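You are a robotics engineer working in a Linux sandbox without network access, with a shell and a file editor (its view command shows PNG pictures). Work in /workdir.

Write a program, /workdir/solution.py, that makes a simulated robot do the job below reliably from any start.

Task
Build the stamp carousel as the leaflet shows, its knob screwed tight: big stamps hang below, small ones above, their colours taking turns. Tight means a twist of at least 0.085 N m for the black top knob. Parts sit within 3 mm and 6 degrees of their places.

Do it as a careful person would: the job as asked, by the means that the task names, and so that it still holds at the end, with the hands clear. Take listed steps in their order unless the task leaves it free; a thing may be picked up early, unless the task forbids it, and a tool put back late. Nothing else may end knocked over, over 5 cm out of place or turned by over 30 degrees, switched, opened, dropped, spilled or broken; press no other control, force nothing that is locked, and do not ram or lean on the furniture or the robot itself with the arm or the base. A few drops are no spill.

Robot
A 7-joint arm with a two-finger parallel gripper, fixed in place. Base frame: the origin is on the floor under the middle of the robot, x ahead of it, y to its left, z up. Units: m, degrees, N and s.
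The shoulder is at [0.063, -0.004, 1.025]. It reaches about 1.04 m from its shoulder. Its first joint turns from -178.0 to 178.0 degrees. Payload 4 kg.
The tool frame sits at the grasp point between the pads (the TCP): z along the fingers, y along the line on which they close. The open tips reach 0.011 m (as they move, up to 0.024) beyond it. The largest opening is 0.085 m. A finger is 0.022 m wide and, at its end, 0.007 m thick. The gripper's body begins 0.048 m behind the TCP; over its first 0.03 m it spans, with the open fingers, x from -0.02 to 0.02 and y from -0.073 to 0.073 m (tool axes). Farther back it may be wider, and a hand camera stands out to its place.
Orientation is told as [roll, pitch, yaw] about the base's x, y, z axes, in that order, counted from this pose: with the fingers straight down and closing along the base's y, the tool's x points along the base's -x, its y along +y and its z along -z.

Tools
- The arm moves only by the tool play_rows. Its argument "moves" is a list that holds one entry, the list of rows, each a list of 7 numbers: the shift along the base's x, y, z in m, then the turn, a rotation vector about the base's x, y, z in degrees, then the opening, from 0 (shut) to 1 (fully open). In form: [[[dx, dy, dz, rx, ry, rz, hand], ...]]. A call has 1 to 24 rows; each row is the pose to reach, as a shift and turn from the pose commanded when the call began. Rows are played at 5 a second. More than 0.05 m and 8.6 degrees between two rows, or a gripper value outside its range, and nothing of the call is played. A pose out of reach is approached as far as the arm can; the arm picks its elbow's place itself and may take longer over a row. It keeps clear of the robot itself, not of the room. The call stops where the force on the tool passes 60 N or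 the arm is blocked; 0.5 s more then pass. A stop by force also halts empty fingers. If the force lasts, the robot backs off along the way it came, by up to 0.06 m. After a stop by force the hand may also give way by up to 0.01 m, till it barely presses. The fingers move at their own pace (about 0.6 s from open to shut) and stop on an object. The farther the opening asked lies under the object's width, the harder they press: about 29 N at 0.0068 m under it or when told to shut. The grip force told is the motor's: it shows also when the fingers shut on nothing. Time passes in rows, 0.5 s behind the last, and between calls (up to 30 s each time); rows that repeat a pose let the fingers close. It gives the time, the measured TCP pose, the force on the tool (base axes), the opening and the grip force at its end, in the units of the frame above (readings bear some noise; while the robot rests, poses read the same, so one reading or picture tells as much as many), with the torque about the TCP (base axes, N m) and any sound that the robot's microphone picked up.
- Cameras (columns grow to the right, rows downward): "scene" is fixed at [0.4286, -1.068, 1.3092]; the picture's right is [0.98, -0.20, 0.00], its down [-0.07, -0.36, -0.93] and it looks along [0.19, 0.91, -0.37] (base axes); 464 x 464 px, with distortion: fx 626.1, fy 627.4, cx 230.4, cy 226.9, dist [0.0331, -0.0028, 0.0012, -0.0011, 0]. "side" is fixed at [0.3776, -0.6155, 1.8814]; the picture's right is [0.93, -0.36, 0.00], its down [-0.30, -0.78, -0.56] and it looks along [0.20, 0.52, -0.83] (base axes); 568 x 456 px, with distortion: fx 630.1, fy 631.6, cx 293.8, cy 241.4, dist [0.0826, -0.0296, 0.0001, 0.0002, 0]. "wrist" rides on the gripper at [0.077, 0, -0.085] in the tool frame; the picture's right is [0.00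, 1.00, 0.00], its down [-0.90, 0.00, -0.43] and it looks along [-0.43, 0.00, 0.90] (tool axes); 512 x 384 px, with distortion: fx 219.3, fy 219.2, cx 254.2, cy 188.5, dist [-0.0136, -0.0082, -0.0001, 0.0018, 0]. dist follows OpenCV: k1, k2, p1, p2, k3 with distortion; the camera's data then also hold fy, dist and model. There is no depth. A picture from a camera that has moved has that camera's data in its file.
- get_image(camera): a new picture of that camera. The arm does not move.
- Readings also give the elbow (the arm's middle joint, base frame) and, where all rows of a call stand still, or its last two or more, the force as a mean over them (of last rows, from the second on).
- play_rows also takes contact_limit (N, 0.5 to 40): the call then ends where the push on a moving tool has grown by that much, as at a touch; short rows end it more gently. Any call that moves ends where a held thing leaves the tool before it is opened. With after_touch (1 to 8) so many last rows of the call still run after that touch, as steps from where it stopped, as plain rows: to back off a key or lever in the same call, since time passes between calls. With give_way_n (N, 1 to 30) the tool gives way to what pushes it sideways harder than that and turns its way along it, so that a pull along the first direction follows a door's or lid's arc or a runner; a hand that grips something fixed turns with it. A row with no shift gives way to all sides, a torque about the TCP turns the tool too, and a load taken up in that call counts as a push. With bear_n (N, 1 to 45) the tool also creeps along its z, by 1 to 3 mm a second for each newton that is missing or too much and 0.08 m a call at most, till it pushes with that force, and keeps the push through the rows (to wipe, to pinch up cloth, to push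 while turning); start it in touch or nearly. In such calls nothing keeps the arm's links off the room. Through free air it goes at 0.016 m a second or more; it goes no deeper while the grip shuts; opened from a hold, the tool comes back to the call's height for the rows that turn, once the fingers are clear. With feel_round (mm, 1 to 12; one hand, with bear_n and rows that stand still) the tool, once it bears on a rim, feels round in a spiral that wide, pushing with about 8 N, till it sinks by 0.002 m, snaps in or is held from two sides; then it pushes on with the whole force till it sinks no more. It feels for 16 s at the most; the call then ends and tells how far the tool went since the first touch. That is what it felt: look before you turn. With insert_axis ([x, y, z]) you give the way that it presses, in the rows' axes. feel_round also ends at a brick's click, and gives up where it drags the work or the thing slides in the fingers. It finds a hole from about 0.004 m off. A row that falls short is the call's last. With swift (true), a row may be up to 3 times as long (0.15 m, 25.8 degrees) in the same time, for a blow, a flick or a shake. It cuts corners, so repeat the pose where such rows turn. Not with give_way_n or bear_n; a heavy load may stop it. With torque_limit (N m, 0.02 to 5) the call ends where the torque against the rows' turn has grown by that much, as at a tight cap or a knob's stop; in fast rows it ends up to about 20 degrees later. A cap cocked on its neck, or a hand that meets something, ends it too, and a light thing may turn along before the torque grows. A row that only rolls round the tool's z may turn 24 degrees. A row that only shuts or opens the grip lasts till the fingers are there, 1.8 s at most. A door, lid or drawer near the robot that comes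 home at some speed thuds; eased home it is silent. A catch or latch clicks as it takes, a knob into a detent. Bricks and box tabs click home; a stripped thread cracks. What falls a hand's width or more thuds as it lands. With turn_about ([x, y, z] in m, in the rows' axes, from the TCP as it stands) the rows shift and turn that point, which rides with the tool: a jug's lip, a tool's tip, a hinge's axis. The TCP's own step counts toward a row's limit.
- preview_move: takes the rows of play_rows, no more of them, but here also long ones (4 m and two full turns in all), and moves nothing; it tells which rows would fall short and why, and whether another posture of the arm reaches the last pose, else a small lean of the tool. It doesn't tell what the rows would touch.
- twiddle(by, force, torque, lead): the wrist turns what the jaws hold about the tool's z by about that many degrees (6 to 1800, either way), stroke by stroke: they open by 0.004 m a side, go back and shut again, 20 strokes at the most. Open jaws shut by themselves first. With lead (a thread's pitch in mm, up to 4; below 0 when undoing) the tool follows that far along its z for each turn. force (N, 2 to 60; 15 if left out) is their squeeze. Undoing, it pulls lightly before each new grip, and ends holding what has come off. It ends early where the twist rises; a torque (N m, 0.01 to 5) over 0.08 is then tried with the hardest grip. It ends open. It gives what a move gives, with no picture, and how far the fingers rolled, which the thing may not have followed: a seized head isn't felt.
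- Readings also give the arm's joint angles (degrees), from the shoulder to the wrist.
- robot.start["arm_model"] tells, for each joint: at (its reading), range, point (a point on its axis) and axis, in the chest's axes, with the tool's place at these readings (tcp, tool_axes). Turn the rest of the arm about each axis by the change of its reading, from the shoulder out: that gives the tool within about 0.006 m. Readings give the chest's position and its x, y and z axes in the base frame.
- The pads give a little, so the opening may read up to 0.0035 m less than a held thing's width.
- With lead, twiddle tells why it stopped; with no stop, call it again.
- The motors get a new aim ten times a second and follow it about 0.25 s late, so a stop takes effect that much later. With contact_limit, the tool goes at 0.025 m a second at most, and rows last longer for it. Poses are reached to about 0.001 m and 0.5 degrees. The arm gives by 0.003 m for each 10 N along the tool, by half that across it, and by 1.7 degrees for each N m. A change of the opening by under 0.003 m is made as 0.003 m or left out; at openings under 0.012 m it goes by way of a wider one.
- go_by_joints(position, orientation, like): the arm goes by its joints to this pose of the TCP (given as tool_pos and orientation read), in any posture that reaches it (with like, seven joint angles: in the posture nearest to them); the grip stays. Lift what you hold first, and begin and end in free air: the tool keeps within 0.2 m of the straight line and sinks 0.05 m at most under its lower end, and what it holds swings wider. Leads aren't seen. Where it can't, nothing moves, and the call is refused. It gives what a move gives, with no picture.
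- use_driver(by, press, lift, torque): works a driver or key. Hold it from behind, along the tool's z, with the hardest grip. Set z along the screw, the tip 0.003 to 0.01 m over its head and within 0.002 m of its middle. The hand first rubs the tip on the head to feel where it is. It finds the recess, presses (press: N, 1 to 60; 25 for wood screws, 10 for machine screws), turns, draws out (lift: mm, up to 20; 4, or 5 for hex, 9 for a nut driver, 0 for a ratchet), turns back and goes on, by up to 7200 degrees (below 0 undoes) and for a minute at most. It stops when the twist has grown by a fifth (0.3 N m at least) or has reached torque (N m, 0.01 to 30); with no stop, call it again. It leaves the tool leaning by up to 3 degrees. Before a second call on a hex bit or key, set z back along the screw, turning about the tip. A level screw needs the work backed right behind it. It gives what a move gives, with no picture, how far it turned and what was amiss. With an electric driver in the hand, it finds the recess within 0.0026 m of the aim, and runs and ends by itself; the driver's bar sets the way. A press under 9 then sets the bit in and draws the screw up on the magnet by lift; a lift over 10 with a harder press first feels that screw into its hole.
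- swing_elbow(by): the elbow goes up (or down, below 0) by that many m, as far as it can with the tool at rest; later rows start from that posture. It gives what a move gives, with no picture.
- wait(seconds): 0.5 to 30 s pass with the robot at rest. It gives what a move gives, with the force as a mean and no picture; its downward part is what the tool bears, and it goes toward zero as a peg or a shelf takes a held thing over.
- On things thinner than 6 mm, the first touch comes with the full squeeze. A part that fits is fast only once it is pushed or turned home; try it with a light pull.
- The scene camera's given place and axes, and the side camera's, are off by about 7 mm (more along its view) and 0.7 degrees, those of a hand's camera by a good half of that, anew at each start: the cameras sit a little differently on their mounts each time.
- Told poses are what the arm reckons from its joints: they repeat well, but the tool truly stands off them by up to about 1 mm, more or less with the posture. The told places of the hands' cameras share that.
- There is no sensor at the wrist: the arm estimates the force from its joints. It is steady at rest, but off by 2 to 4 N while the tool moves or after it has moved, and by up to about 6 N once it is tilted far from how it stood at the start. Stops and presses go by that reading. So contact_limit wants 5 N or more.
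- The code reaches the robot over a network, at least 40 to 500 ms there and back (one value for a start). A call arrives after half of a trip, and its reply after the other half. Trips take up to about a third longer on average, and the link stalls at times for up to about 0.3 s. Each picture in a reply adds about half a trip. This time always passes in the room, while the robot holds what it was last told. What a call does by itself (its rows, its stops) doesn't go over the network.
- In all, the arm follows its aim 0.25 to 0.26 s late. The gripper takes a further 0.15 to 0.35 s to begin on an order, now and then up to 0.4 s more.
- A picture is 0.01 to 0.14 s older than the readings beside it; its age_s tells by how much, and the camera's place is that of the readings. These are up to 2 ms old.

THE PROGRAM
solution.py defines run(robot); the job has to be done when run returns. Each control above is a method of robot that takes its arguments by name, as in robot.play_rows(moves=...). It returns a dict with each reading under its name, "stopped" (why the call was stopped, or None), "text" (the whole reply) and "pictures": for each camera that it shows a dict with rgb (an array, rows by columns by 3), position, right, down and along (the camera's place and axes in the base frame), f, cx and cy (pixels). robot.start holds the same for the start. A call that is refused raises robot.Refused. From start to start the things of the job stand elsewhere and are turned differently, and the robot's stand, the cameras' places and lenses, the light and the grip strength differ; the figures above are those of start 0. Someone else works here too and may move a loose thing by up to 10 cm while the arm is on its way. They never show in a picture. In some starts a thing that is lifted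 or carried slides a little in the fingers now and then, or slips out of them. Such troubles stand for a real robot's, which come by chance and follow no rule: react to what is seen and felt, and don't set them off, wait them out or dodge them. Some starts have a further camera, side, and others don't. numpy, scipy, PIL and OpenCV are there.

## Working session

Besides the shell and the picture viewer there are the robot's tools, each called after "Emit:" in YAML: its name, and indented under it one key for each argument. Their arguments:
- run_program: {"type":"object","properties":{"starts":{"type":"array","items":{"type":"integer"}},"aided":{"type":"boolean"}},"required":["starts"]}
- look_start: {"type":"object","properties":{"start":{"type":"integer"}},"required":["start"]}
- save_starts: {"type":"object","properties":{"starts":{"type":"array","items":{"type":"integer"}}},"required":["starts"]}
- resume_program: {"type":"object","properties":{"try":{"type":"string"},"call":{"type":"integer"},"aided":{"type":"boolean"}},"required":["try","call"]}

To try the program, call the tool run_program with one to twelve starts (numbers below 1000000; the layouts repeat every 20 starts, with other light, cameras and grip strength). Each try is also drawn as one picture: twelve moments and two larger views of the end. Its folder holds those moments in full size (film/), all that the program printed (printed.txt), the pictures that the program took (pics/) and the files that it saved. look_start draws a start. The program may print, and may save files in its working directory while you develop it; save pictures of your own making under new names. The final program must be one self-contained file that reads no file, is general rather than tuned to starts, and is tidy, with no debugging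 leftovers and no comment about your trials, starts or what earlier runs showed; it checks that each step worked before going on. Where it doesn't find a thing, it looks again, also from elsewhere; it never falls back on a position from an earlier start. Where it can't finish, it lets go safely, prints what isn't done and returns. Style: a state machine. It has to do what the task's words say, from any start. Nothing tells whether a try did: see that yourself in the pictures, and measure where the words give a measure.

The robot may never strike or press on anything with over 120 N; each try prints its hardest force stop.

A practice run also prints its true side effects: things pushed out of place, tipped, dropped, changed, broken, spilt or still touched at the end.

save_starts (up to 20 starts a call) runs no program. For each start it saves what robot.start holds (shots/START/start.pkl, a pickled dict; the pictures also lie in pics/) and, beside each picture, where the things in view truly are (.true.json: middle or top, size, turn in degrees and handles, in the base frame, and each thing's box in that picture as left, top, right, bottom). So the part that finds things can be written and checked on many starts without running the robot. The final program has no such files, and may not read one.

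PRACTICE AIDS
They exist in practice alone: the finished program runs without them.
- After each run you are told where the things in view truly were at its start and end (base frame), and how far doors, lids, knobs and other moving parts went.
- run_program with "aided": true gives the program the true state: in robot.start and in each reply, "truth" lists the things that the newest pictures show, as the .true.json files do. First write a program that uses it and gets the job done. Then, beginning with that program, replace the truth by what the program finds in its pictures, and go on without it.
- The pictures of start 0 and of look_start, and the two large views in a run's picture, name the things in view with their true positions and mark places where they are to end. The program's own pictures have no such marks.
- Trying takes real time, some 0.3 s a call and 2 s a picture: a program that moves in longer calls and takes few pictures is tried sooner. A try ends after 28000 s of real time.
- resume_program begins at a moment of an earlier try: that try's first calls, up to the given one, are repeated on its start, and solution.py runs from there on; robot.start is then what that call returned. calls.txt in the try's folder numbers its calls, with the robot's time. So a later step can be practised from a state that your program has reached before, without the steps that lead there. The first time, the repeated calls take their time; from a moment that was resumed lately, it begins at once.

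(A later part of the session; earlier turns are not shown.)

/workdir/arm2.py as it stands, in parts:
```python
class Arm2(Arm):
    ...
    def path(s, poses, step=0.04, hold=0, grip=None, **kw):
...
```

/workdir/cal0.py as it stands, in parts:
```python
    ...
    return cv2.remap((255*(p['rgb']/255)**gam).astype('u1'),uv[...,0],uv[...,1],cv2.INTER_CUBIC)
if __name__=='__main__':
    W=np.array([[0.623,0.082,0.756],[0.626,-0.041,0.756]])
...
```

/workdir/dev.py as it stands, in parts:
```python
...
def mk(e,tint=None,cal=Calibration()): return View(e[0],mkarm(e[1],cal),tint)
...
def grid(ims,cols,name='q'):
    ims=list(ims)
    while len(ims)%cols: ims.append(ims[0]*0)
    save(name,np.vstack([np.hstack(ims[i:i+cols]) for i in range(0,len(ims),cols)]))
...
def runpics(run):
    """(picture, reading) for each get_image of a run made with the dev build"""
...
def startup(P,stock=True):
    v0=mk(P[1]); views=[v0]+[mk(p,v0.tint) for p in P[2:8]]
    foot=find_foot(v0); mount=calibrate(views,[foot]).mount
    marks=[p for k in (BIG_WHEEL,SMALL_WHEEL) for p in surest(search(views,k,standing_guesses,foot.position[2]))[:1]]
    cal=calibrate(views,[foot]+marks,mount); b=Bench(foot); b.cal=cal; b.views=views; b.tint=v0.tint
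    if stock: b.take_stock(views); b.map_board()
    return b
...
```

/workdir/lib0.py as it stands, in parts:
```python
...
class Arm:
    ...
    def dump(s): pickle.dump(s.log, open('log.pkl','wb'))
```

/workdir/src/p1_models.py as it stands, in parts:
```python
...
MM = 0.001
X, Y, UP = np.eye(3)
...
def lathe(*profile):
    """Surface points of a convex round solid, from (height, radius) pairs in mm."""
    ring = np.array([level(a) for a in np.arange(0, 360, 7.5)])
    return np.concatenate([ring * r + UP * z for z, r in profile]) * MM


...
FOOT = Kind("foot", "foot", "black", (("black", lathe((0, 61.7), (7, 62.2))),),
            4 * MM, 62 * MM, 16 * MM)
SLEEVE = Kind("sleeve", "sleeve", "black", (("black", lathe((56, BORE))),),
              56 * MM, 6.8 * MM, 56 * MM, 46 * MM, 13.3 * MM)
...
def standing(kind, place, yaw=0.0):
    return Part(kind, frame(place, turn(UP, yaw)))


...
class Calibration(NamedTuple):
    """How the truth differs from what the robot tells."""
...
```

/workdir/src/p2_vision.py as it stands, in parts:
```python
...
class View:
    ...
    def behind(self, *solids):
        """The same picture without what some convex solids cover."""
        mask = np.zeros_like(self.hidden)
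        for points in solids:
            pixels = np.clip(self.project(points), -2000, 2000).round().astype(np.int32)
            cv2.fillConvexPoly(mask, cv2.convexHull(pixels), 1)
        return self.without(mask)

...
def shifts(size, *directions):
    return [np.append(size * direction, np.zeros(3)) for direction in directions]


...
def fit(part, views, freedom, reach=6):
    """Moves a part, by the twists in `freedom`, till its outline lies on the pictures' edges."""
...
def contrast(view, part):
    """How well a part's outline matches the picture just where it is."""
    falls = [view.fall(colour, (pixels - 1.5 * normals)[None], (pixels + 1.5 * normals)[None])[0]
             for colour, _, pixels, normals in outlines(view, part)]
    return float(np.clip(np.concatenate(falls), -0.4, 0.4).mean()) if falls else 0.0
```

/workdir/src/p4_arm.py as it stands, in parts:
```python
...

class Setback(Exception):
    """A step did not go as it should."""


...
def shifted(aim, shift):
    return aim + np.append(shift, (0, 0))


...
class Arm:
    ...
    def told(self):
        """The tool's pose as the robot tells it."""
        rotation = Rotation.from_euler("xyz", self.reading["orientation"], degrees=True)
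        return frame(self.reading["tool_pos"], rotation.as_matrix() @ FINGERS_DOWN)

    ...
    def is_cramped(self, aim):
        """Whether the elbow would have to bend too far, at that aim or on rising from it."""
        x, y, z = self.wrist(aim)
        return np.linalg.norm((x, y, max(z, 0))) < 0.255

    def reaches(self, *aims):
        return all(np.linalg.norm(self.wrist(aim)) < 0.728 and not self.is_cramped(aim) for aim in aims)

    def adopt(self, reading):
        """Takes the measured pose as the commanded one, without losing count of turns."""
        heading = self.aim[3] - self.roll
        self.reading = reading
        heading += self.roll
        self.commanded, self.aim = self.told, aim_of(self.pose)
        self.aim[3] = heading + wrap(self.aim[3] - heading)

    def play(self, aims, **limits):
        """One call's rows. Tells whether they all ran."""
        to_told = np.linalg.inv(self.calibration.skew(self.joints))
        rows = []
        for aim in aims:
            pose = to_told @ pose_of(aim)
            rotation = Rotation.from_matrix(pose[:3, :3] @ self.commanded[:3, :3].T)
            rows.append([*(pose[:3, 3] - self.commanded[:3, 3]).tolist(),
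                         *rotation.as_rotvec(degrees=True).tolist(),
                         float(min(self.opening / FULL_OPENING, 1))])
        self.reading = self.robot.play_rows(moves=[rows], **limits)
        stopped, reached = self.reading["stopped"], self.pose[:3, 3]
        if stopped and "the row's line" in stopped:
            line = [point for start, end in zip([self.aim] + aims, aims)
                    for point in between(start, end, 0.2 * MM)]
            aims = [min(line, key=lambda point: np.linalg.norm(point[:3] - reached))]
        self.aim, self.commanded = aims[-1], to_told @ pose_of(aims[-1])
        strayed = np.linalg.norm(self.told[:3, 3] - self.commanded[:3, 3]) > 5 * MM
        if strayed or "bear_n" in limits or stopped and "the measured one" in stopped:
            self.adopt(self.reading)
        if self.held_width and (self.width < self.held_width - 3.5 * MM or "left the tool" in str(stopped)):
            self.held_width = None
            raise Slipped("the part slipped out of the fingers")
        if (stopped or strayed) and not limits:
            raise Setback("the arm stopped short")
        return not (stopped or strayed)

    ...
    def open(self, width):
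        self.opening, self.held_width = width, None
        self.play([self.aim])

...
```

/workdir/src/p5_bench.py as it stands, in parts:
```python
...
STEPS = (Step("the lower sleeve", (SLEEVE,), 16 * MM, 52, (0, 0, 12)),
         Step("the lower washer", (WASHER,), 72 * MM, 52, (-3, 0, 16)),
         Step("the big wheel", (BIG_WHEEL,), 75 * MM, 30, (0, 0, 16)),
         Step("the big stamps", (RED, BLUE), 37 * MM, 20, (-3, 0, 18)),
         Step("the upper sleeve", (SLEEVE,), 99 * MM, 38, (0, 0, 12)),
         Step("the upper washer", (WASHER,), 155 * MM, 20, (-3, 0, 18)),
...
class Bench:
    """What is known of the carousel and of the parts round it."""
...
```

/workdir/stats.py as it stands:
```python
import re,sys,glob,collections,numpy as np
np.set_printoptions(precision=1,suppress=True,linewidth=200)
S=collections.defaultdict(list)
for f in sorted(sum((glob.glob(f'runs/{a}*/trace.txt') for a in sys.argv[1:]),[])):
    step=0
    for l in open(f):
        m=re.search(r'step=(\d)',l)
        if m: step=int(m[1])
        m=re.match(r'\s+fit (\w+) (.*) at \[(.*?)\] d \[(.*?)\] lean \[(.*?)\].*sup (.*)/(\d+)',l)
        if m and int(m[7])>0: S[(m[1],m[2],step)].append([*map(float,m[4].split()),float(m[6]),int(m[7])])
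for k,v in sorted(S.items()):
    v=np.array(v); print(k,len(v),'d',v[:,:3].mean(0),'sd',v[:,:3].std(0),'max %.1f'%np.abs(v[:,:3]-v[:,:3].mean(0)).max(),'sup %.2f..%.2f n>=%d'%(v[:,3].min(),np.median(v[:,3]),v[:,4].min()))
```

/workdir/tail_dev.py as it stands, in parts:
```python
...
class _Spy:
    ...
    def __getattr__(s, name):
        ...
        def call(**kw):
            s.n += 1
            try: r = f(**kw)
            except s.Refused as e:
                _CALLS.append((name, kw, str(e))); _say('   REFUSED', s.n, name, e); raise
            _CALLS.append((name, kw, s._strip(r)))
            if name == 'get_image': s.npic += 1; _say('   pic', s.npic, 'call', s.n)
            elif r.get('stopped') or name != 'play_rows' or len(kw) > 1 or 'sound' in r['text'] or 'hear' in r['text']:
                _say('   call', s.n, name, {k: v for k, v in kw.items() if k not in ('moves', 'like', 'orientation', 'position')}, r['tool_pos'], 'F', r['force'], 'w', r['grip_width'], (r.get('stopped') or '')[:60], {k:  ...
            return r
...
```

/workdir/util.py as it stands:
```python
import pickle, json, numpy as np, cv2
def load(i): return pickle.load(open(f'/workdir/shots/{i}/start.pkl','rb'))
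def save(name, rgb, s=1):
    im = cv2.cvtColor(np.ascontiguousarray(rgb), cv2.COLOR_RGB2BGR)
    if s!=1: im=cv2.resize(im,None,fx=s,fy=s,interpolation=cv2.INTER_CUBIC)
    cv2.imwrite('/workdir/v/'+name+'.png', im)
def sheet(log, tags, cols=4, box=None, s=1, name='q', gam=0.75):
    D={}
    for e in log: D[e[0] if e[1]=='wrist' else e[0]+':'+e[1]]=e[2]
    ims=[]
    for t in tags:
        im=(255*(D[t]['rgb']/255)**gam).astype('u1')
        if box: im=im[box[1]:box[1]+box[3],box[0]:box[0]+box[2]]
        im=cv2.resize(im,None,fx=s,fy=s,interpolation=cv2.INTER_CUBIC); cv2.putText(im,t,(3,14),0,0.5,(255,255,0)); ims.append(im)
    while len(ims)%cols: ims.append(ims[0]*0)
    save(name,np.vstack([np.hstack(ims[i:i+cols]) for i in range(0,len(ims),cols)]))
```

View /workdir/v/q.png

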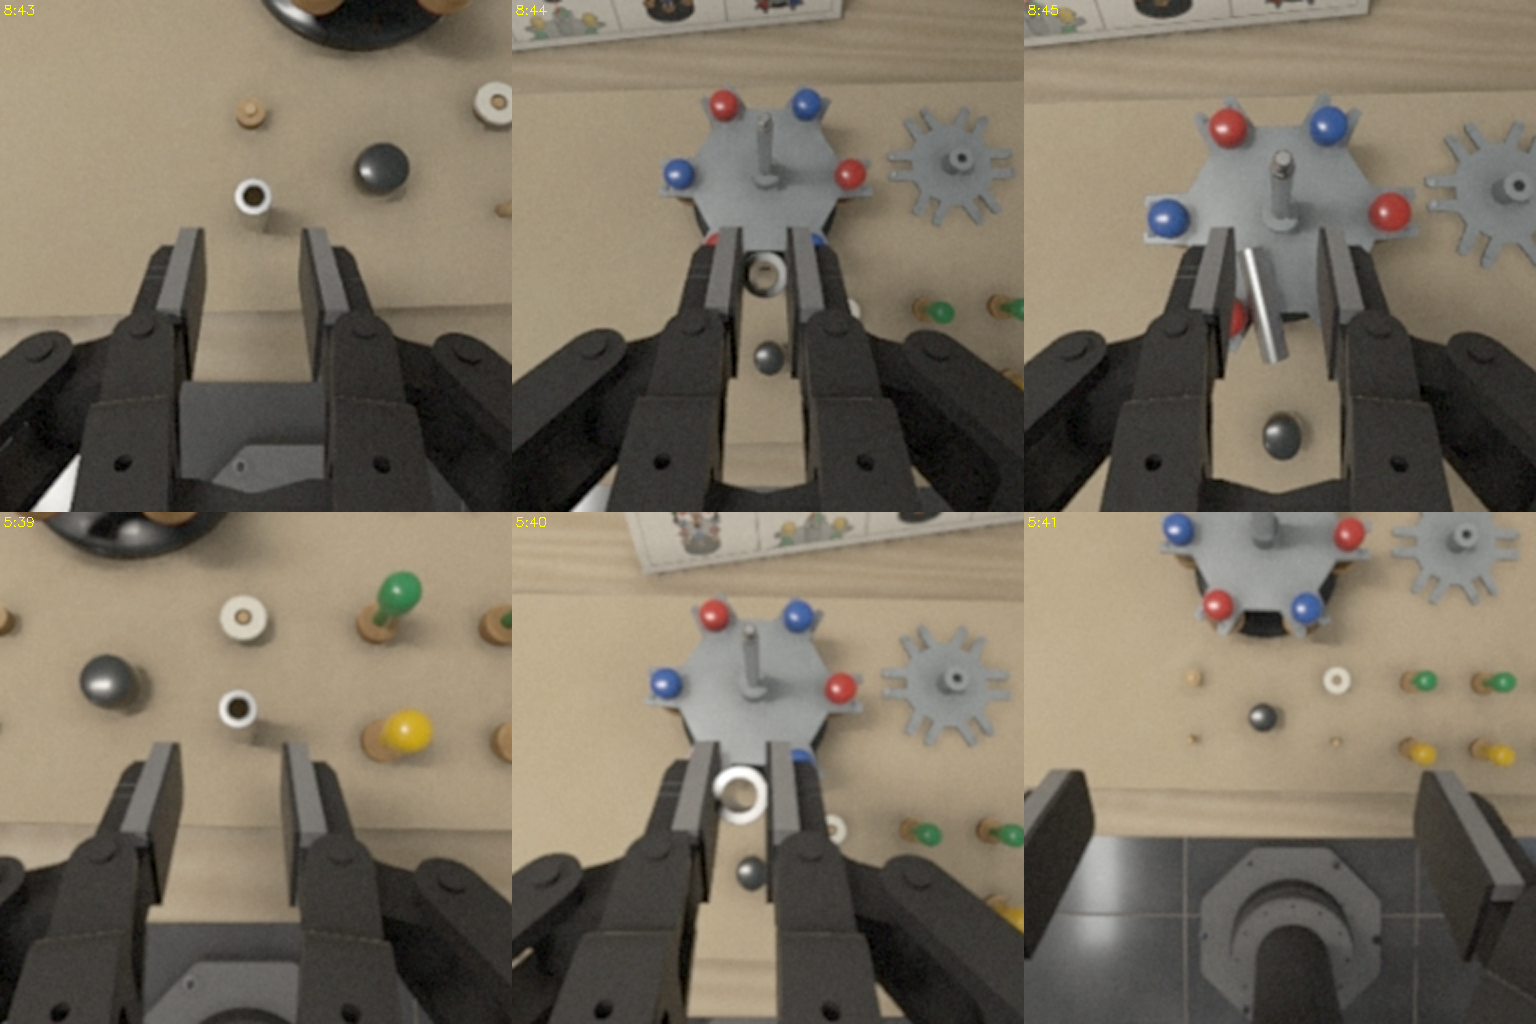

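```bash
cd /workdir && cat > t3.py <<'E'
from dev import *
import re
def raw(p,box=(128,96,256,256),s=2,label=''):
    x,y,w,h=box; im=cv2.resize(p[0]['rgb'][y:y+h,x:x+w],None,fx=s,fy=s,interpolation=cv2.INTER_CUBIC)
    im=((im/255.)**0.6*255).astype('u1')
    cv2.putText(im,label,(3,14),0,0.45,(255,255,0)); return im
ims=[]
for run in ['016_start5','016_start7','016_start8','016_start9']:
    P=runpics(run); L=open(f'runs/{run}/trace.txt').read().split('\n')
    for i,l in enumerate(L):
        if 'fit look_at_work sleeve' in l:
            k=int(L[i-1].split()[1]); print(run,k,l)
            ims.append(raw(P[k],(214,195,80,80),4,f'{run} {k}'))
grid(ims,4)
E
python t3.py
```

```text
016_start5 9      fit look_at_work sleeve at [0.6262 0.0512 0.9499] d [-0.4 -0.4  1.3] lean [0.1 0.6]  sup 1.00/22
016_start5 40      fit look_at_work sleeve at [0.6503 0.0518 0.9511] d [-0.5 -0.4  1.4] lean [-0.   0.4]  sup 1.00/21
016_start7 9      fit look_at_work sleeve at [0.6327 0.0212 0.9501] d [-0.8  0.   1.3] lean [-0.2 -0.2]  sup 0.91/22
016_start7 37      fit look_at_work sleeve at [0.658  0.0205 0.9506] d [-0.3 -0.1  1.5] lean [0.  0.1]  sup 0.85/20
016_start8 9      fit look_at_work sleeve at [0.616  0.0214 0.9503] d [-0.7  0.1  1.8] lean [0.1 0.1]  sup 0.96/25
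016_start8 44      fit look_at_work sleeve at [0.6386 0.021  0.9497] d [-2.4 -0.1  0.7] lean [0.  0.1]  sup 0.45/20
016_start9 9      fit look_at_work sleeve at [0.6308 0.0565 0.9512] d [-1.  -0.2  1.7] lean [-0.1 -0.2]  sup 1.00/22
016_start9 40      fit look_at_work sleeve at [0.656  0.0568 0.9507] d [ 0.1 -0.2  1.9] lean [-0. -0.]  sup 0.96/23
```

View /workdir/v/q.png

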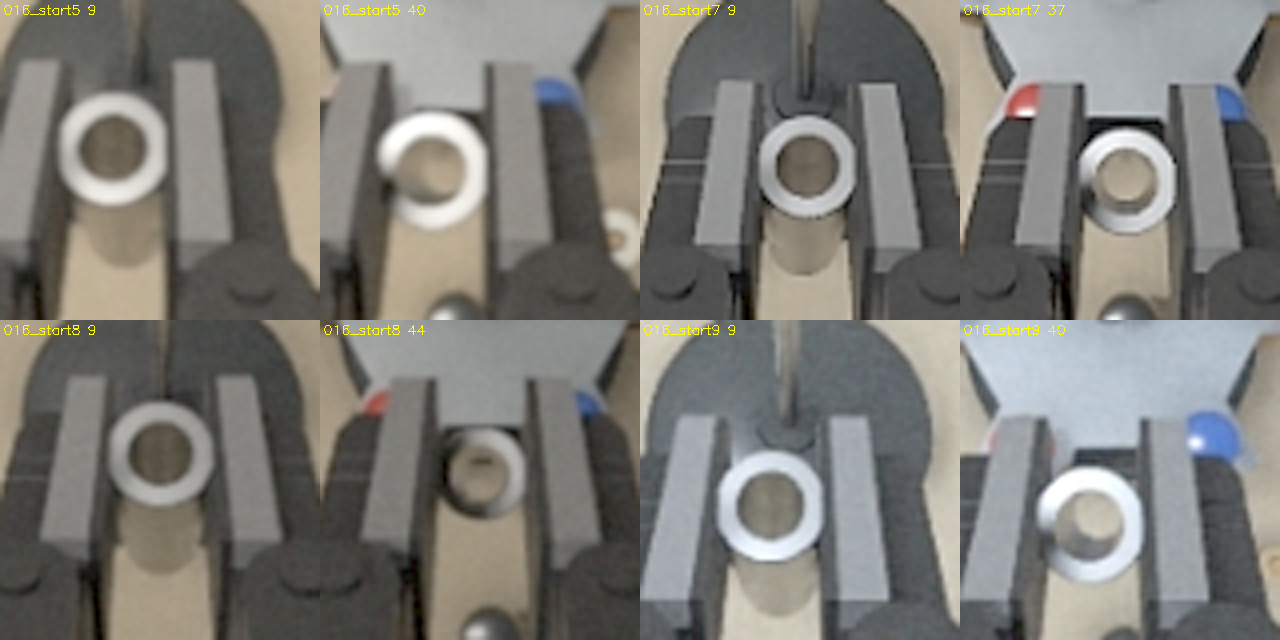

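```bash
cd /workdir && grep -h "fit look_at_work\|AFTER\|left the tool" runs/016_start8/trace.txt | cut -c1-200 | head -40; python stats.py 013 016 | grep look_at_work; cat runs/016_start8/printed.txt | head -30
```

```text
     fit look_at_work sleeve at [0.616  0.0214 0.9503] d [-0.7  0.1  1.8] lean [0.1 0.1]  sup 0.96/25
     fit look_at_work washer at [0.6166 0.0215 0.9486] d [ 0.2  0.2 -0.3] lean [0.1 0.1]  sup 0.82/57
AFTER t=92.9 step=1 fork=0 the washer is not in its place State.CHECK
     fit look_at_work big wheel at [0.7219 0.1965 0.8191] d [-0.   0.3  0.3] lean [0.2 0.4] yaw -28.5 sup 0.91/175
     fit look_at_work big wheel at [0.6549 0.0212 0.9485] d [0.1 0.1 0. ] lean [0.5 0.4] yaw -28.5 sup 0.89/175
     fit look_at_work big red stamp at [0.6265 0.0665 0.788 ] d [-1.1  0.2 -1.8] lean [-0.   0.1]  sup 0.88/26
     fit look_at_work big blue stamp at [0.629  0.0678 0.7907] d [0.3 0.1 0.7] lean [-0.  0.]  sup 1.00/27
     fit look_at_work big red stamp at [0.6267 0.0669 0.7897] d [-0.7  0.2 -1.7] lean [-0.   0.1]  sup 0.96/26
   call 142 play_rows {} [0.617, 0.0811, 0.9223] F [-0.1, -0.1, -1.5] w 0.0 stopped in row 5: the held thing left the tool; the commande {'heard': 'thud'}
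AFTER t=218.1 step=3 fork=3 the part slipped out of the fingers State.HANG
     fit look_at_work big blue stamp at [0.628  0.0675 0.794 ] d [-0.4  0.1  0.7] lean [0.  0.1]  sup 1.00/25
     fit look_at_work big red stamp at [0.6273 0.0684 0.7929] d [-0.6  0.1 -1.5] lean [-0.1  0. ]  sup 0.92/25
     fit look_at_work big blue stamp at [0.6288 0.0681 0.7939] d [0.2 0.1 0.5] lean [-0.1  0. ]  sup 1.00/26
     fit look_at_work sleeve at [0.6386 0.021  0.9497] d [-2.4 -0.1  0.7] lean [0.  0.1]  sup 0.45/20
     fit look_at_work washer at [0.6739 0.0216 0.9494] d [-0.2  0.2 -0. ] lean [-0.1  0.1]  sup 0.91/55
AFTER t=349.3 step=5 fork=1 the part found no seat State.THREAD
     fit look_at_work washer at [0.6745 0.0204 0.9477] d [-0.4  0.1 -0.5] lean [ 0.1 -0.1]  sup 0.86/56
AFTER t=369.9 step=5 fork=1 the part found no seat State.THREAD
     fit look_at_work washer at [0.6747 0.0198 0.9478] d [-0.3  0.  -0.8] lean [0.  0.1]  sup 0.98/56
AFTER t=409.1 step=5 fork=1 the part found no seat State.THREAD
     fit look_at_work washer at [0.6746 0.0195 0.9484] d [-0.3 -0.  -0.6] lean [-0.   0.3]  sup 0.91/56
AFTER t=448.3 step=5 fork=1 the part found no seat State.THREAD
     fit look_at_work washer at [0.6748 0.0199 0.9476] d [-0.2 -0.  -0.9] lean [-0.   0.4]  sup 0.89/56
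AFTER t=487.9 step=5 fork=1 the part found no seat State.THREAD
     fit look_at_work washer at [0.6747 0.0196 0.9483] d [-0.1  0.1 -0.3] lean [-0.   0.6]  sup 0.96/56
AFTER t=527.5 step=5 fork=1 the part found no seat State.THREAD
('look_at_work', 'big blue stamp', 3) 36 d [ 0.1 -0.3  0.5] sd [0.3 0.2 0.6] max 1.9 sup 0.93..1.00 n>=24
('look_at_work', 'big red stamp', 3) 36 d [-0.7 -0.2 -1.1] sd [0.4 0.2 0.7] max 1.2 sup 0.74..0.88 n>=23
('look_at_work', 'big wheel', 2) 26 d [-0.1 -0.   0.2] sd [0.2 0.2 0.2] max 0.6 sup 0.88..0.91 n>=174
('look_at_work', 'knob', 8) 7 d [-1.7 -0.6  2.4] sd [0.4 0.3 0.3] max 0.6 sup 0.70..0.73 n>=44
('look_at_work', 'sleeve', 0) 14 d [-0.7 -0.3  1.3] sd [0.2 0.2 0.3] max 0.5 sup 0.90..0.95 n>=20
('look_at_work', 'sleeve', 4) 12 d [-0.3 -0.3  1.4] sd [0.7 0.1 0.3] max 2.1 sup 0.45..0.69 n>=20
('look_at_work', 'small green stamp', 7) 27 d [-0.  -0.1  0.3] sd [0.2 0.2 0.6] max 1.2 sup 0.82..0.95 n>=16
('look_at_work', 'small wheel', 6) 18 d [-0.1 -0.1  0.2] sd [0.2 0.1 0.3] max 0.7 sup 0.72..0.82 n>=143
('look_at_work', 'small yellow stamp', 7) 27 d [-0.6 -0.1 -0.6] sd [0.2 0.1 0.4] max 0.9 sup 0.52..0.76 n>=15
('look_at_work', 'washer', 1) 14 d [-0.4 -0.2  0.4] sd [0.7 0.2 0.8] max 1.6 sup 0.82..0.92 n>=52
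('look_at_work', 'washer', 5) 16 d [-0.2 -0.1 -0.3] sd [0.3 0.2 0.5] max 0.9 sup 0.86..0.93 n>=52
Setback in CHECK: the washer is not in its place
Setback in HANG: the part slipped out of the fingers
Setback in THREAD: the part found no seat
Setback in THREAD: the part found no seat
Setback in THREAD: the part found no seat
Setback in THREAD: the part found no seat
Setback in THREAD: the part found no seat
Setback in THREAD: the part found no seat
Not done: the upper washer, the small wheel, the small stamps, the knob
```

```bash
cd /workdir && grep -n -B12 -A12 "MOUNT t" runs/016_start7/trace.txt | cut -c1-220 | head -70
```

```text
392-CHECK t=564.0 step=7 fork=1
393-   pic 63 call 334
394-     fit fit_wheel small wheel at [0.7269 0.0206 0.9026] d [-0.1  0.2  0.2] lean [-0.1  0.8] yaw 151.3 sup 0.82/119
395-     fit hung_stamp small yellow stamp at [ 6.932e-01 -5.000e-04  8.727e-01] d [ 0.5 -0.4 -0.1] lean [0. 0.]  sup 1.00/32
396-     fit hung_stamp small yellow stamp at [ 0.6853 -0.0047  0.8728] d [ 0.2  0.2 -0.1] lean [0. 0.]  sup 0.13/30
397-CHOOSE t=564.0 step=8 fork=1
398-GRASP t=564.0 step=8 fork=1
399-   pic 64 call 337
400-     fit grasp knob at [0.597  0.0179 0.7442] d [ 0.2 -0.   0. ] lean [0. 0.]  sup 1.00/42
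401-   call 339 play_rows {'contact_limit': 7} [0.5972, 0.0173, 0.7725] F [-1.5, 1.6, -0.2] w 0.0412  {}
402-     settle [0.597, 0.0179, 0.7732, -150.0, 0.0] err [ 0.1 -0.6 -0.1] F [-1.6, 1.6, -0.3]
403-   STRAYS [('sleeve', np.False_, [0.823, 0.446, 0.751], np.float64(0.83)), ('big red stamp', np.False_, [0.875, 0.535, 0.749], np.float64(0.83)), ('sleeve', np.False_, [0.866, 0.032, 0.751], np.float64(0.83)), ('slee
404:MOUNT t=579.3 step=8 fork=1
405-AFTER t=583.7 step=8 fork=1 the arm stopped short State.MOUNT
406-RECOVER t=583.7 step=8 fork=1
407-     settle [0.7432, 0.0345, 0.9872, -150.1858, -0.0773] err [0.2 0.7 0.2] F [-1.2, 0.5, -0.5]
408-SURVEY t=584.9 step=8 fork=1
409-AFTER t=586.4 step=8 fork=1 the arm stopped short State.SURVEY
410-RECOVER t=586.4 step=8 fork=1
411-     settle [0.7419, 0.0347, 0.993, -150.087, -0.2773] err [-0.2 -0.  -0.2] F [-2.0, 1.5, -1.8]
412-SURVEY t=587.5 step=8 fork=1
413-AFTER t=589.4 step=8 fork=1 the arm stopped short State.SURVEY
414-RECOVER t=589.4 step=8 fork=1
415-     settle [0.7403, 0.0344, 1.0027, -150.0832, -0.9773] err [0.1 0.1 0. ] F [-1.0, 0.9, -1.8]
416-SURVEY t=590.5 step=8 fork=1
417-AFTER t=591.9 step=8 fork=1 the arm stopped short State.SURVEY
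418-RECOVER t=591.9 step=8 fork=1
419-     settle [0.7381, 0.0345, 1.0118, -150.0942, -1.0759] err [-0.2 -0.   0.1] F [-0.5, -0.1, -1.2]
420-SURVEY t=593.1 step=8 fork=1
421-AFTER t=594.1 step=8 fork=1 the arm stopped short State.SURVEY
422-RECOVER t=594.1 step=8 fork=1
423-     settle [0.7364, 0.034, 1.0165, -150.087, -1.3759] err [ 0.1  0.  -0.4] F [0.5, 0.3, -1.2]
424-SURVEY t=595.5 step=8 fork=1
425-   pic 65 call 357
426-   pic 66 call 359
427-   pic 67 call 361
428-   rod [0.7269 0.0207 0.7442] yaw 1.4 ['green', 'yellow', 'green', 'yellow', 'green', 'yellow'] 
429:MOUNT t=609.7 step=8 fork=1
430-   pic 68 call 364
431-     fit fit_wheel small wheel at [0.7271 0.0205 0.9019] d [-0.6 -0.3 -0.7] lean [-2.5 -0.6] yaw 151.3 sup 0.59/105
432-     settle [0.7267, 0.0207, 0.97, 0.0, 0.1259] err [0.4 0.7 0.2] F [-0.3, -0.1, 0.7]
433-   call 367 play_rows {'contact_limit': 5} [0.7268, 0.0208, 0.9632] F [0.2, 1.1, 0.8] w 0.0256 stopped in row 6: the force on the tool changed by as much a {}
434-SCREW t=618.4 step=8 fork=1
435-   call 368 twiddle {'by': 900, 'force': 15, 'torque': 0.12, 'lead': 1.0} [0.7264, 0.0212, 0.9603] F [0.1, 0.0, 0.5] w 0.0388  {'fingers rolled': 890.0}
436-     settle [0.7269, 0.0207, 0.9603, -170.2867, 0.0] err [-0.4  0.2 -0. ] F [-0.2, 1.0, 1.0]
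437-   call 370 twiddle {'by': 900, 'force': 15, 'torque': 0.12, 'lead': 1.0} [0.727, 0.0215, 0.9583] F [0.3, 0.6, 0.1] w 0.0388  {'fingers rolled': 890.0}
438-     settle [0.7269, 0.0207, 0.9583, -160.8961, 0.0] err [ 0.3  0.4 -0.1] F [0.1, 0.9, 0.1]
439-   call 372 twiddle {'by': 900, 'force': 15, 'torque': 0.12, 'lead': 1.0} [0.7265, 0.0213, 0.9576] F [-0.4, 1.1, 0.4] w 0.0388 the twist at the wrist rose to the torque asked for {'fingers rolled': 361.0}
440-     settle [0.7269, 0.0207, 0.9576, 7.6945, 0.0] err [ 0.2 -0.3  0.2] F [-0.3, 1.0, -0.2]
441-TIGHTEN t=806.4 step=8 fork=1
```

```bash
cd /workdir && cat > t3.py <<'E'
from dev import *
import re
def raw(p,box=(128,96,256,256),s=2,label=''):
    x,y,w,h=box; im=cv2.resize(p[0]['rgb'][y:y+h,x:x+w],None,fx=s,fy=s,interpolation=cv2.INTER_CUBIC)
    im=((im/255.)**0.7*255).astype('u1')
    cv2.putText(im,label,(3,14),0,0.45,(255,255,0)); return im
ims=[]
for run in ['016_start5','016_start7','016_start8','016_start9']:
    P=runpics(run); L=open(f'runs/{run}/trace.txt').read().split('\n')
    for i,l in enumerate(L):
        if re.match('CHECK.*step=[04]',l):
            k=int(L[i+1].split()[1])
            ims.append(raw(P[k],(204,140,100,120),3,f'{run} {k}'))
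grid(ims,4)
C=pickle.load(open('runs/016_start7/calls.pkl','rb'))
for n in range(343,348):
    name,kw,r=C[n]; print(n,name,[[round(x,4) for x in row] for row in kw.get('moves',[[]])[0][-1:]], r['tool_pos'], {k:v for k,v in r.items() if 'reach' in k or k=='stopped'})
E
python t3.py
```

```text
343 play_rows [[-0.0, -0.0001, 0.1948, 0.0012, 0.0003, 0.0009, 0.0]] [0.5973, 0.0172, 0.9882] {'stopped': None}
344 play_rows [[0.1561, 0.018, -0.01, -0.053, 0.1106, 0.0113, 0.0]] [0.7432, 0.0346, 0.9873] {'stopped': None, 'out of reach, approached as far as the arm can': 'row 4 (row 4: joint 4 at its end (1 is at the shoulder); short by 0.01 m and 0.0 degrees)'}
345 play_rows [[-0.0, 0.0, -0.0, 0.1128, 0.0646, 0.0001, 0.0]] [0.7434, 0.0353, 0.9875] {'stopped': None}
346 play_rows [[-0.0001, -0.0002, 0.0369, 0.0002, -0.0001, 0.0, 0.0]] [0.7419, 0.0348, 0.9931] {'stopped': None, 'out of reach, approached as far as the arm can': 'row 1 (row 1: joint 4 at its end (1 is at the shoulder); short by 0.031 m and 0.0 degrees)'}
347 play_rows [[0.0, 0.0, 0.0, 0.1994, 0.1147, 0.0001, 0.0]] [0.7417, 0.0348, 0.9929] {'stopped': None}
```

View /workdir/v/q.png

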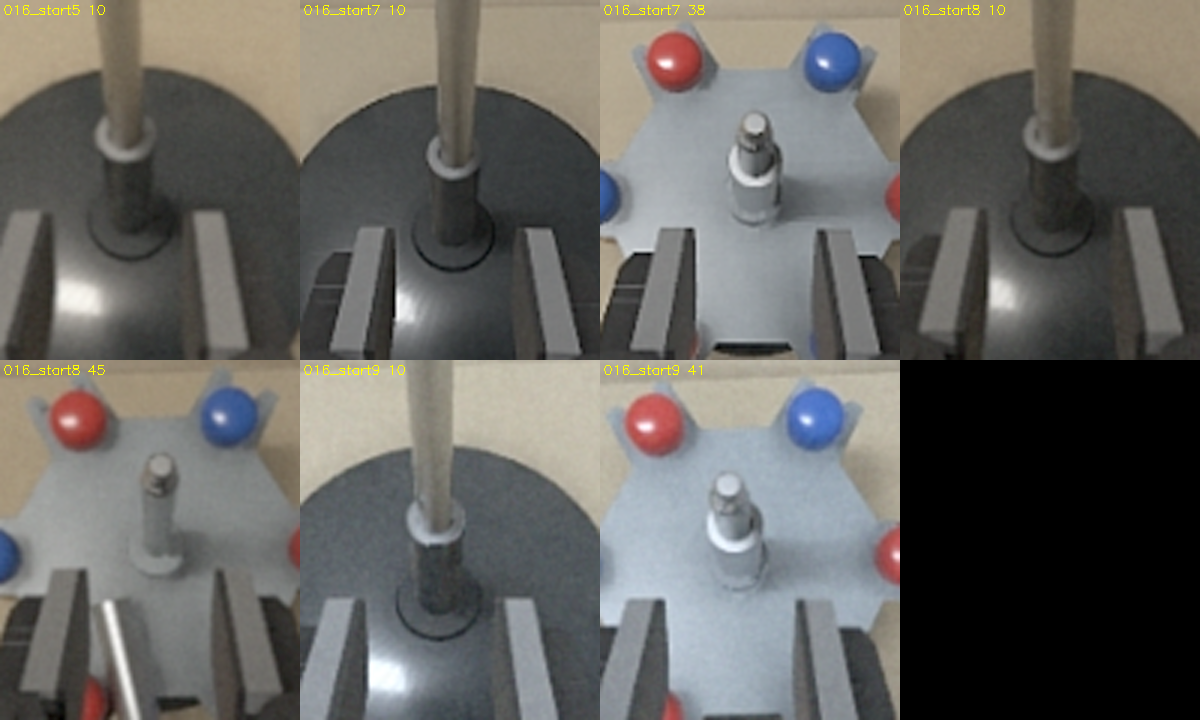

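```bash
cd /workdir && for d in runs/013_start* runs/012_start0; do echo $d $(grep -c "^THREAD\|^HANG" $d/trace.txt) $(tail -1 $d/printed.txt | cut -c1-100); done; grep -n "SURVEY" -A12 runs/016_start8/trace.txt | sed -n '14,34p' | cut -c1-420
```

```text
runs/013_start1 18 Not done: the knob
runs/013_start10 0 Not done: the lower sleeve, the lower washer, the big wheel, the big stamps, the upper sleeve, the u
runs/013_start11 18 Not done: the knob
runs/013_start12 18 Not done: the knob
runs/013_start2 18 Not done: the knob
runs/013_start3 18 The carousel is built.
runs/013_start4 18 Not done: the knob
runs/013_start5 2 Not done: the lower washer, the big wheel, the big stamps, the upper sleeve, the upper washer, the s
runs/013_start6 11 Not done: the upper washer, the small wheel, the small stamps, the knob
runs/013_start7 18 Not done: the knob
runs/013_start8 0 Not done: the lower sleeve, the lower washer, the big wheel, the big stamps, the upper sleeve, the u
runs/013_start9 3 Not done: the big wheel, the big stamps, the upper sleeve, the upper washer, the small wheel, the sm
runs/012_start0 18 The carousel is built.
--
156:SURVEY t=220.3 step=3 fork=3
157-   pic 31 call 147
158-   pic 32 call 149
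159-   pic 33 call 151
160-     fit fit_wheel big wheel at [0.7101 0.022  0.8191] d [-0.1 -0.5 -0.7] lean [-0.4 -2.2] yaw -29.6 sup 0.82/575
161-     fit hung_stamp big red stamp at [ 0.761  -0.0073  0.7801] d [ 0.5 -0.5 -0.2] lean [0. 0.]  sup 0.73/108
162-     fit hung_stamp big red stamp at [ 0.761  -0.0073  0.7801] d [-7.3  3.9 -0.1] lean [0. 0.]  sup 0.73/108
163-     fit hung_stamp big red stamp at [0.7622 0.0478 0.7825] d [ 2.1 -3.4 -0.1] lean [0. 0.]  sup 0.06/109
164-     fit hung_stamp big red stamp at [0.7677 0.0584 0.7829] d [-0.2  2.7  0.1] lean [0. 0.]  sup 0.03/112
165-     fit hung_stamp big blue stamp at [0.7611 0.0574 0.7819] d [ 1.1  6.3 -0.6] lean [0. 0.]  sup 0.15/110
166-     fit hung_stamp big blue stamp at [0.7612 0.0574 0.782 ] d [-6.6  1.7 -0.8] lean [0. 0.]  sup 0.15/108
167-     fit hung_stamp big red stamp at [0.7132 0.0811 0.7835] d [3.6 1.3 0.1] lean [0. 0.]  sup 0.13/102
168-     fit hung_stamp big red stamp at [0.7133 0.088  0.7839] d [ 3.8 -0.7  0.2] lean [0. 0.]  sup 0.10/101
--
280:SURVEY t=351.1 step=5 fork=1
281-   pic 48 call 239
282-   pic 49 call 241
283-   pic 50 call 243
284-   rod [0.7103 0.0203 0.7441] yaw 1.5 ['red', 'blue', 'red', 'blue', 'red', 'blue'] small wheel [740, -143, 744] 0.87; small green [562, -235, 744] 1.00; small green [618, -171, 744] 1.00; small green [617, -109, 744] 0.98; small yellow [620, -233, 744] 1.00; small yellow [560, -173, 744] 1.00; small yellow [558, -111, 744] 0.98; knob [580, 18, 744] 0.99
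285-THREAD t=359.4 step=5 fork=1
```

```bash
cd /workdir && grep -h "fit on_rod" runs/016*/trace.txt | cut -c1-150
python - <<'E'
import re
def sub(f,a,b,n=1):
    s=open(f).read(); assert s.count(a)==n,(f,a,s.count(a)); open(f,'w').write(s.replace(a,b))
sub('src/p4_arm.py','''        strayed = np.linalg.norm(self.told[:3, 3] - self.commanded[:3, 3]) > 5 * MM
        if strayed or "bear_n" in limits or stopped and "the measured one" in stopped:
            self.adopt(self.reading)
''','''        too_far = "out of reach" in self.reading["text"]
        strayed = np.linalg.norm(self.told[:3, 3] - self.commanded[:3, 3]) > 5 * MM
        if too_far or "bear_n" in limits or "the measured one" in str(stopped) or strayed and not limits:
            self.adopt(self.reading)
''')
sub('src/p4_arm.py','''    def adopt(self, reading):''','''    def drawn_in(self, aim):
        """The aim, or the nearest one of its height that the arm is long enough for."""
        wrist = self.wrist(aim)
        spare = np.sqrt(max(LONGEST ** 2 - wrist[2] ** 2, 0)) / np.hypot(*wrist[:2])
        return shifted(aim, wrist * (1, 1, 0) * min(spare - 1, 0))

    def adopt(self, reading):''')
sub('src/p4_arm.py','''        return np.linalg.norm((x, y, max(z, 0))) < 0.255''','''        return np.linalg.norm((x, y, max(z, 0))) < SHORTEST''')
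sub('src/p4_arm.py','''np.linalg.norm(self.wrist(aim)) < 0.728 and''','''np.linalg.norm(self.wrist(aim)) < LONGEST and''')
sub('src/p4_arm.py','''class Setback(Exception):''','''SHORTEST, LONGEST = 0.255, 0.73     # from the shoulder to the wrist


class Setback(Exception):''')
E
python - <<'E'
import pickle
C=pickle.load(open('/workdir/runs/016_start7/calls.pkl','rb')); print(C[344][2]['text'][-400:])
E
```

```text
     fit on_rod washer at [0.718  0.052  0.8202] d [-1.6 -0.   3.6] lean [0. 0.]  sup 0.91/43
     fit on_rod washer at [0.7204 0.0525 0.8157] d [ 0.1  0.3 -0.9] lean [0. 0.]  sup 0.90/78
     fit on_rod washer at [0.7263 0.0213 0.8175] d [-0.7  0.3  1.4] lean [0. 0.]  sup 0.88/40
     fit on_rod washer at [0.7269 0.0213 0.8982] d [ 0.3  0.5 -0.9] lean [0. 0.]  sup 0.80/41
     fit on_rod knob at [0.726  0.021  0.9283] d [-0.8  0.3  0.7] lean [0. 0.]  sup 0.85/54
     fit on_rod washer at [0.7086 0.0211 0.8187] d [-1.3 -0.3  2.6] lean [0. 0.]  sup 0.88/41
     fit on_rod washer at [0.7103 0.0214 0.8151] d [ 0.2 -0.  -1. ] lean [0. 0.]  sup 0.92/75
     fit on_rod washer at [0.7235 0.057  0.8189] d [-1.2  0.   2.7] lean [0. 0.]  sup 0.88/42
     fit on_rod washer at [0.7252 0.057  0.8151] d [ 0.3  0.1 -1.1] lean [0. 0.]  sup 0.88/78
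     fit on_rod washer at [0.7245 0.0561 0.8989] d [-0.3 -0.4 -0.3] lean [0. 0.]  sup 0.88/43
     fit on_rod knob at [0.7236 0.0568 0.927 ] d [-1.3  0.5 -0.7] lean [0. 0.]  sup 0.91/57
_force: 38.0
joint angles: [4.5, 67.1, 71.8, 2.1, -70.9, 112.1, -152.5]
elbow: [0.4488, 0.0209, 1.183]
out of reach, approached as far as the arm can: row 4 (row 4: joint 4 at its end (1 is at the shoulder); short by 0.01 m and 0.0 degrees)
joints allow a turn about the tool's z of: [20.0, -320.0]
chest position: [0.0, 0.0002, 1.0248]
chest axes: [[1.0, 0.0, 0.0], [0.0, 1.0, 0.0], [0.0, 0.0, 1.0]]
```

```bash
cd /workdir && cat > t4.py <<'E'
from dev import *
import re,os
def bench_for(run):
    f=f'runs/{run}/bench.pkl'
    P=runpics(run)
    if not os.path.exists(f):
        b=startup(P,False); pickle.dump((b.rod,tuple(b.cal),b.tint),open(f,'wb'))
    rod,cal,tint=pickle.load(open(f,'rb')); b=Bench(standing(FOOT,rod)); b.cal=Calibration(*cal); b.tint=tint
    return P,b
if __name__=='__main__':
  RIM=replace(SLEEVE,solids=(("white",lathe((56,6.8))),))
  for run in ['016_start5','016_start7','016_start8','016_start9']:
    P,b=bench_for(run); L=open(f'runs/{run}/trace.txt').read().split('\n')
    for i,l in enumerate(L):
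        m=re.match('(CHECK|THREAD).*step=([04])',l)
        if m:
            k=int(L[i+1].split()[1]); seat=STEPS[int(m[2])].seat; v=mk(P[k],b.tint,b.cal)
            out=[]
            for mask in (0,1):
                vv=v.behind(b.rod+lathe((seat/MM+56,3),(193,3))) if mask else v
                place=standing(RIM,b.rod+UP*seat); s=fit(place,[vv],shifts(1*MM,X,Y)+shifts(1*MM,UP),3)
                out.append(f'd {(s.position-place.position)*1000} sup {s.support:.2f}/{s.in_view} con {contrast(vv,s):.2f}')
            print(run,m[1],m[2],k,*out)
E
python t4.py
```

```text
016_start5 THREAD 0 9 d [0. 0. 0.] sup 0.00/13 con -0.01 d [0. 0. 0.] sup 0.00/1 con -0.04
016_start5 CHECK 0 10 d [-0.43  0.45  0.07] sup 0.61/28 con 0.23 d [-0.45  0.41  0.  ] sup 0.80/20 con 0.31
016_start5 THREAD 4 40 d [0. 0. 0.] sup 0.00/20 con -0.07 d [0. 0. 0.] sup 0.00/12 con -0.07
016_start7 THREAD 0 9 d [0. 0. 0.] sup 0.00/13 con -0.02 d [0. 0. 0.] sup 0.00/1 con -0.04
016_start7 CHECK 0 10 d [0.19 0.48 0.11] sup 0.62/26 con 0.24 d [0.19 0.47 0.08] sup 0.79/19 con 0.32
016_start7 THREAD 4 37 d [ 0.01 -0.    0.  ] sup 0.05/19 con -0.05 d [0. 0. 0.] sup 0.00/11 con -0.05
016_start7 CHECK 4 38 d [ 0.   -0.46 -0.09] sup 0.52/27 con 0.04 d [-0.   -0.47 -0.07] sup 0.72/18 con 0.18
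016_start8 THREAD 0 9 d [0. 0. 0.] sup 0.00/13 con -0.03 d [0. 0. 0.] sup 0.00/2 con -0.01
016_start8 CHECK 0 10 d [-0.09  0.42  0.08] sup 0.59/27 con 0.24 d [-0.1   0.42  0.08] sup 0.75/20 con 0.31
016_start8 THREAD 4 44 d [0. 0. 0.] sup 0.00/19 con -0.09 d [0. 0. 0.] sup 0.00/12 con -0.06
016_start8 CHECK 4 45 d [-1.35 -0.38 -0.29] sup 0.07/28 con -0.03 d [-0.43 -0.4  -0.06] sup 0.00/19 con -0.06
016_start9 THREAD 0 9 d [ 0.12 -0.16  0.04] sup 0.14/14 con 0.01 d [0. 0. 0.] sup 0.00/1 con -0.03
016_start9 CHECK 0 10 d [-0.16 -0.11  0.22] sup 0.61/28 con 0.23 d [-0.18 -0.17  0.12] sup 0.80/20 con 0.30
016_start9 THREAD 4 40 d [-0.59  0.08 -0.19] sup 0.05/20 con -0.05 d [0. 0. 0.] sup 0.00/13 con -0.05
016_start9 CHECK 4 41 d [-0.2  -0.69 -0.07] sup 0.48/29 con 0.05 d [-0.2  -0.72 -0.09] sup 0.65/20 con 0.14
```

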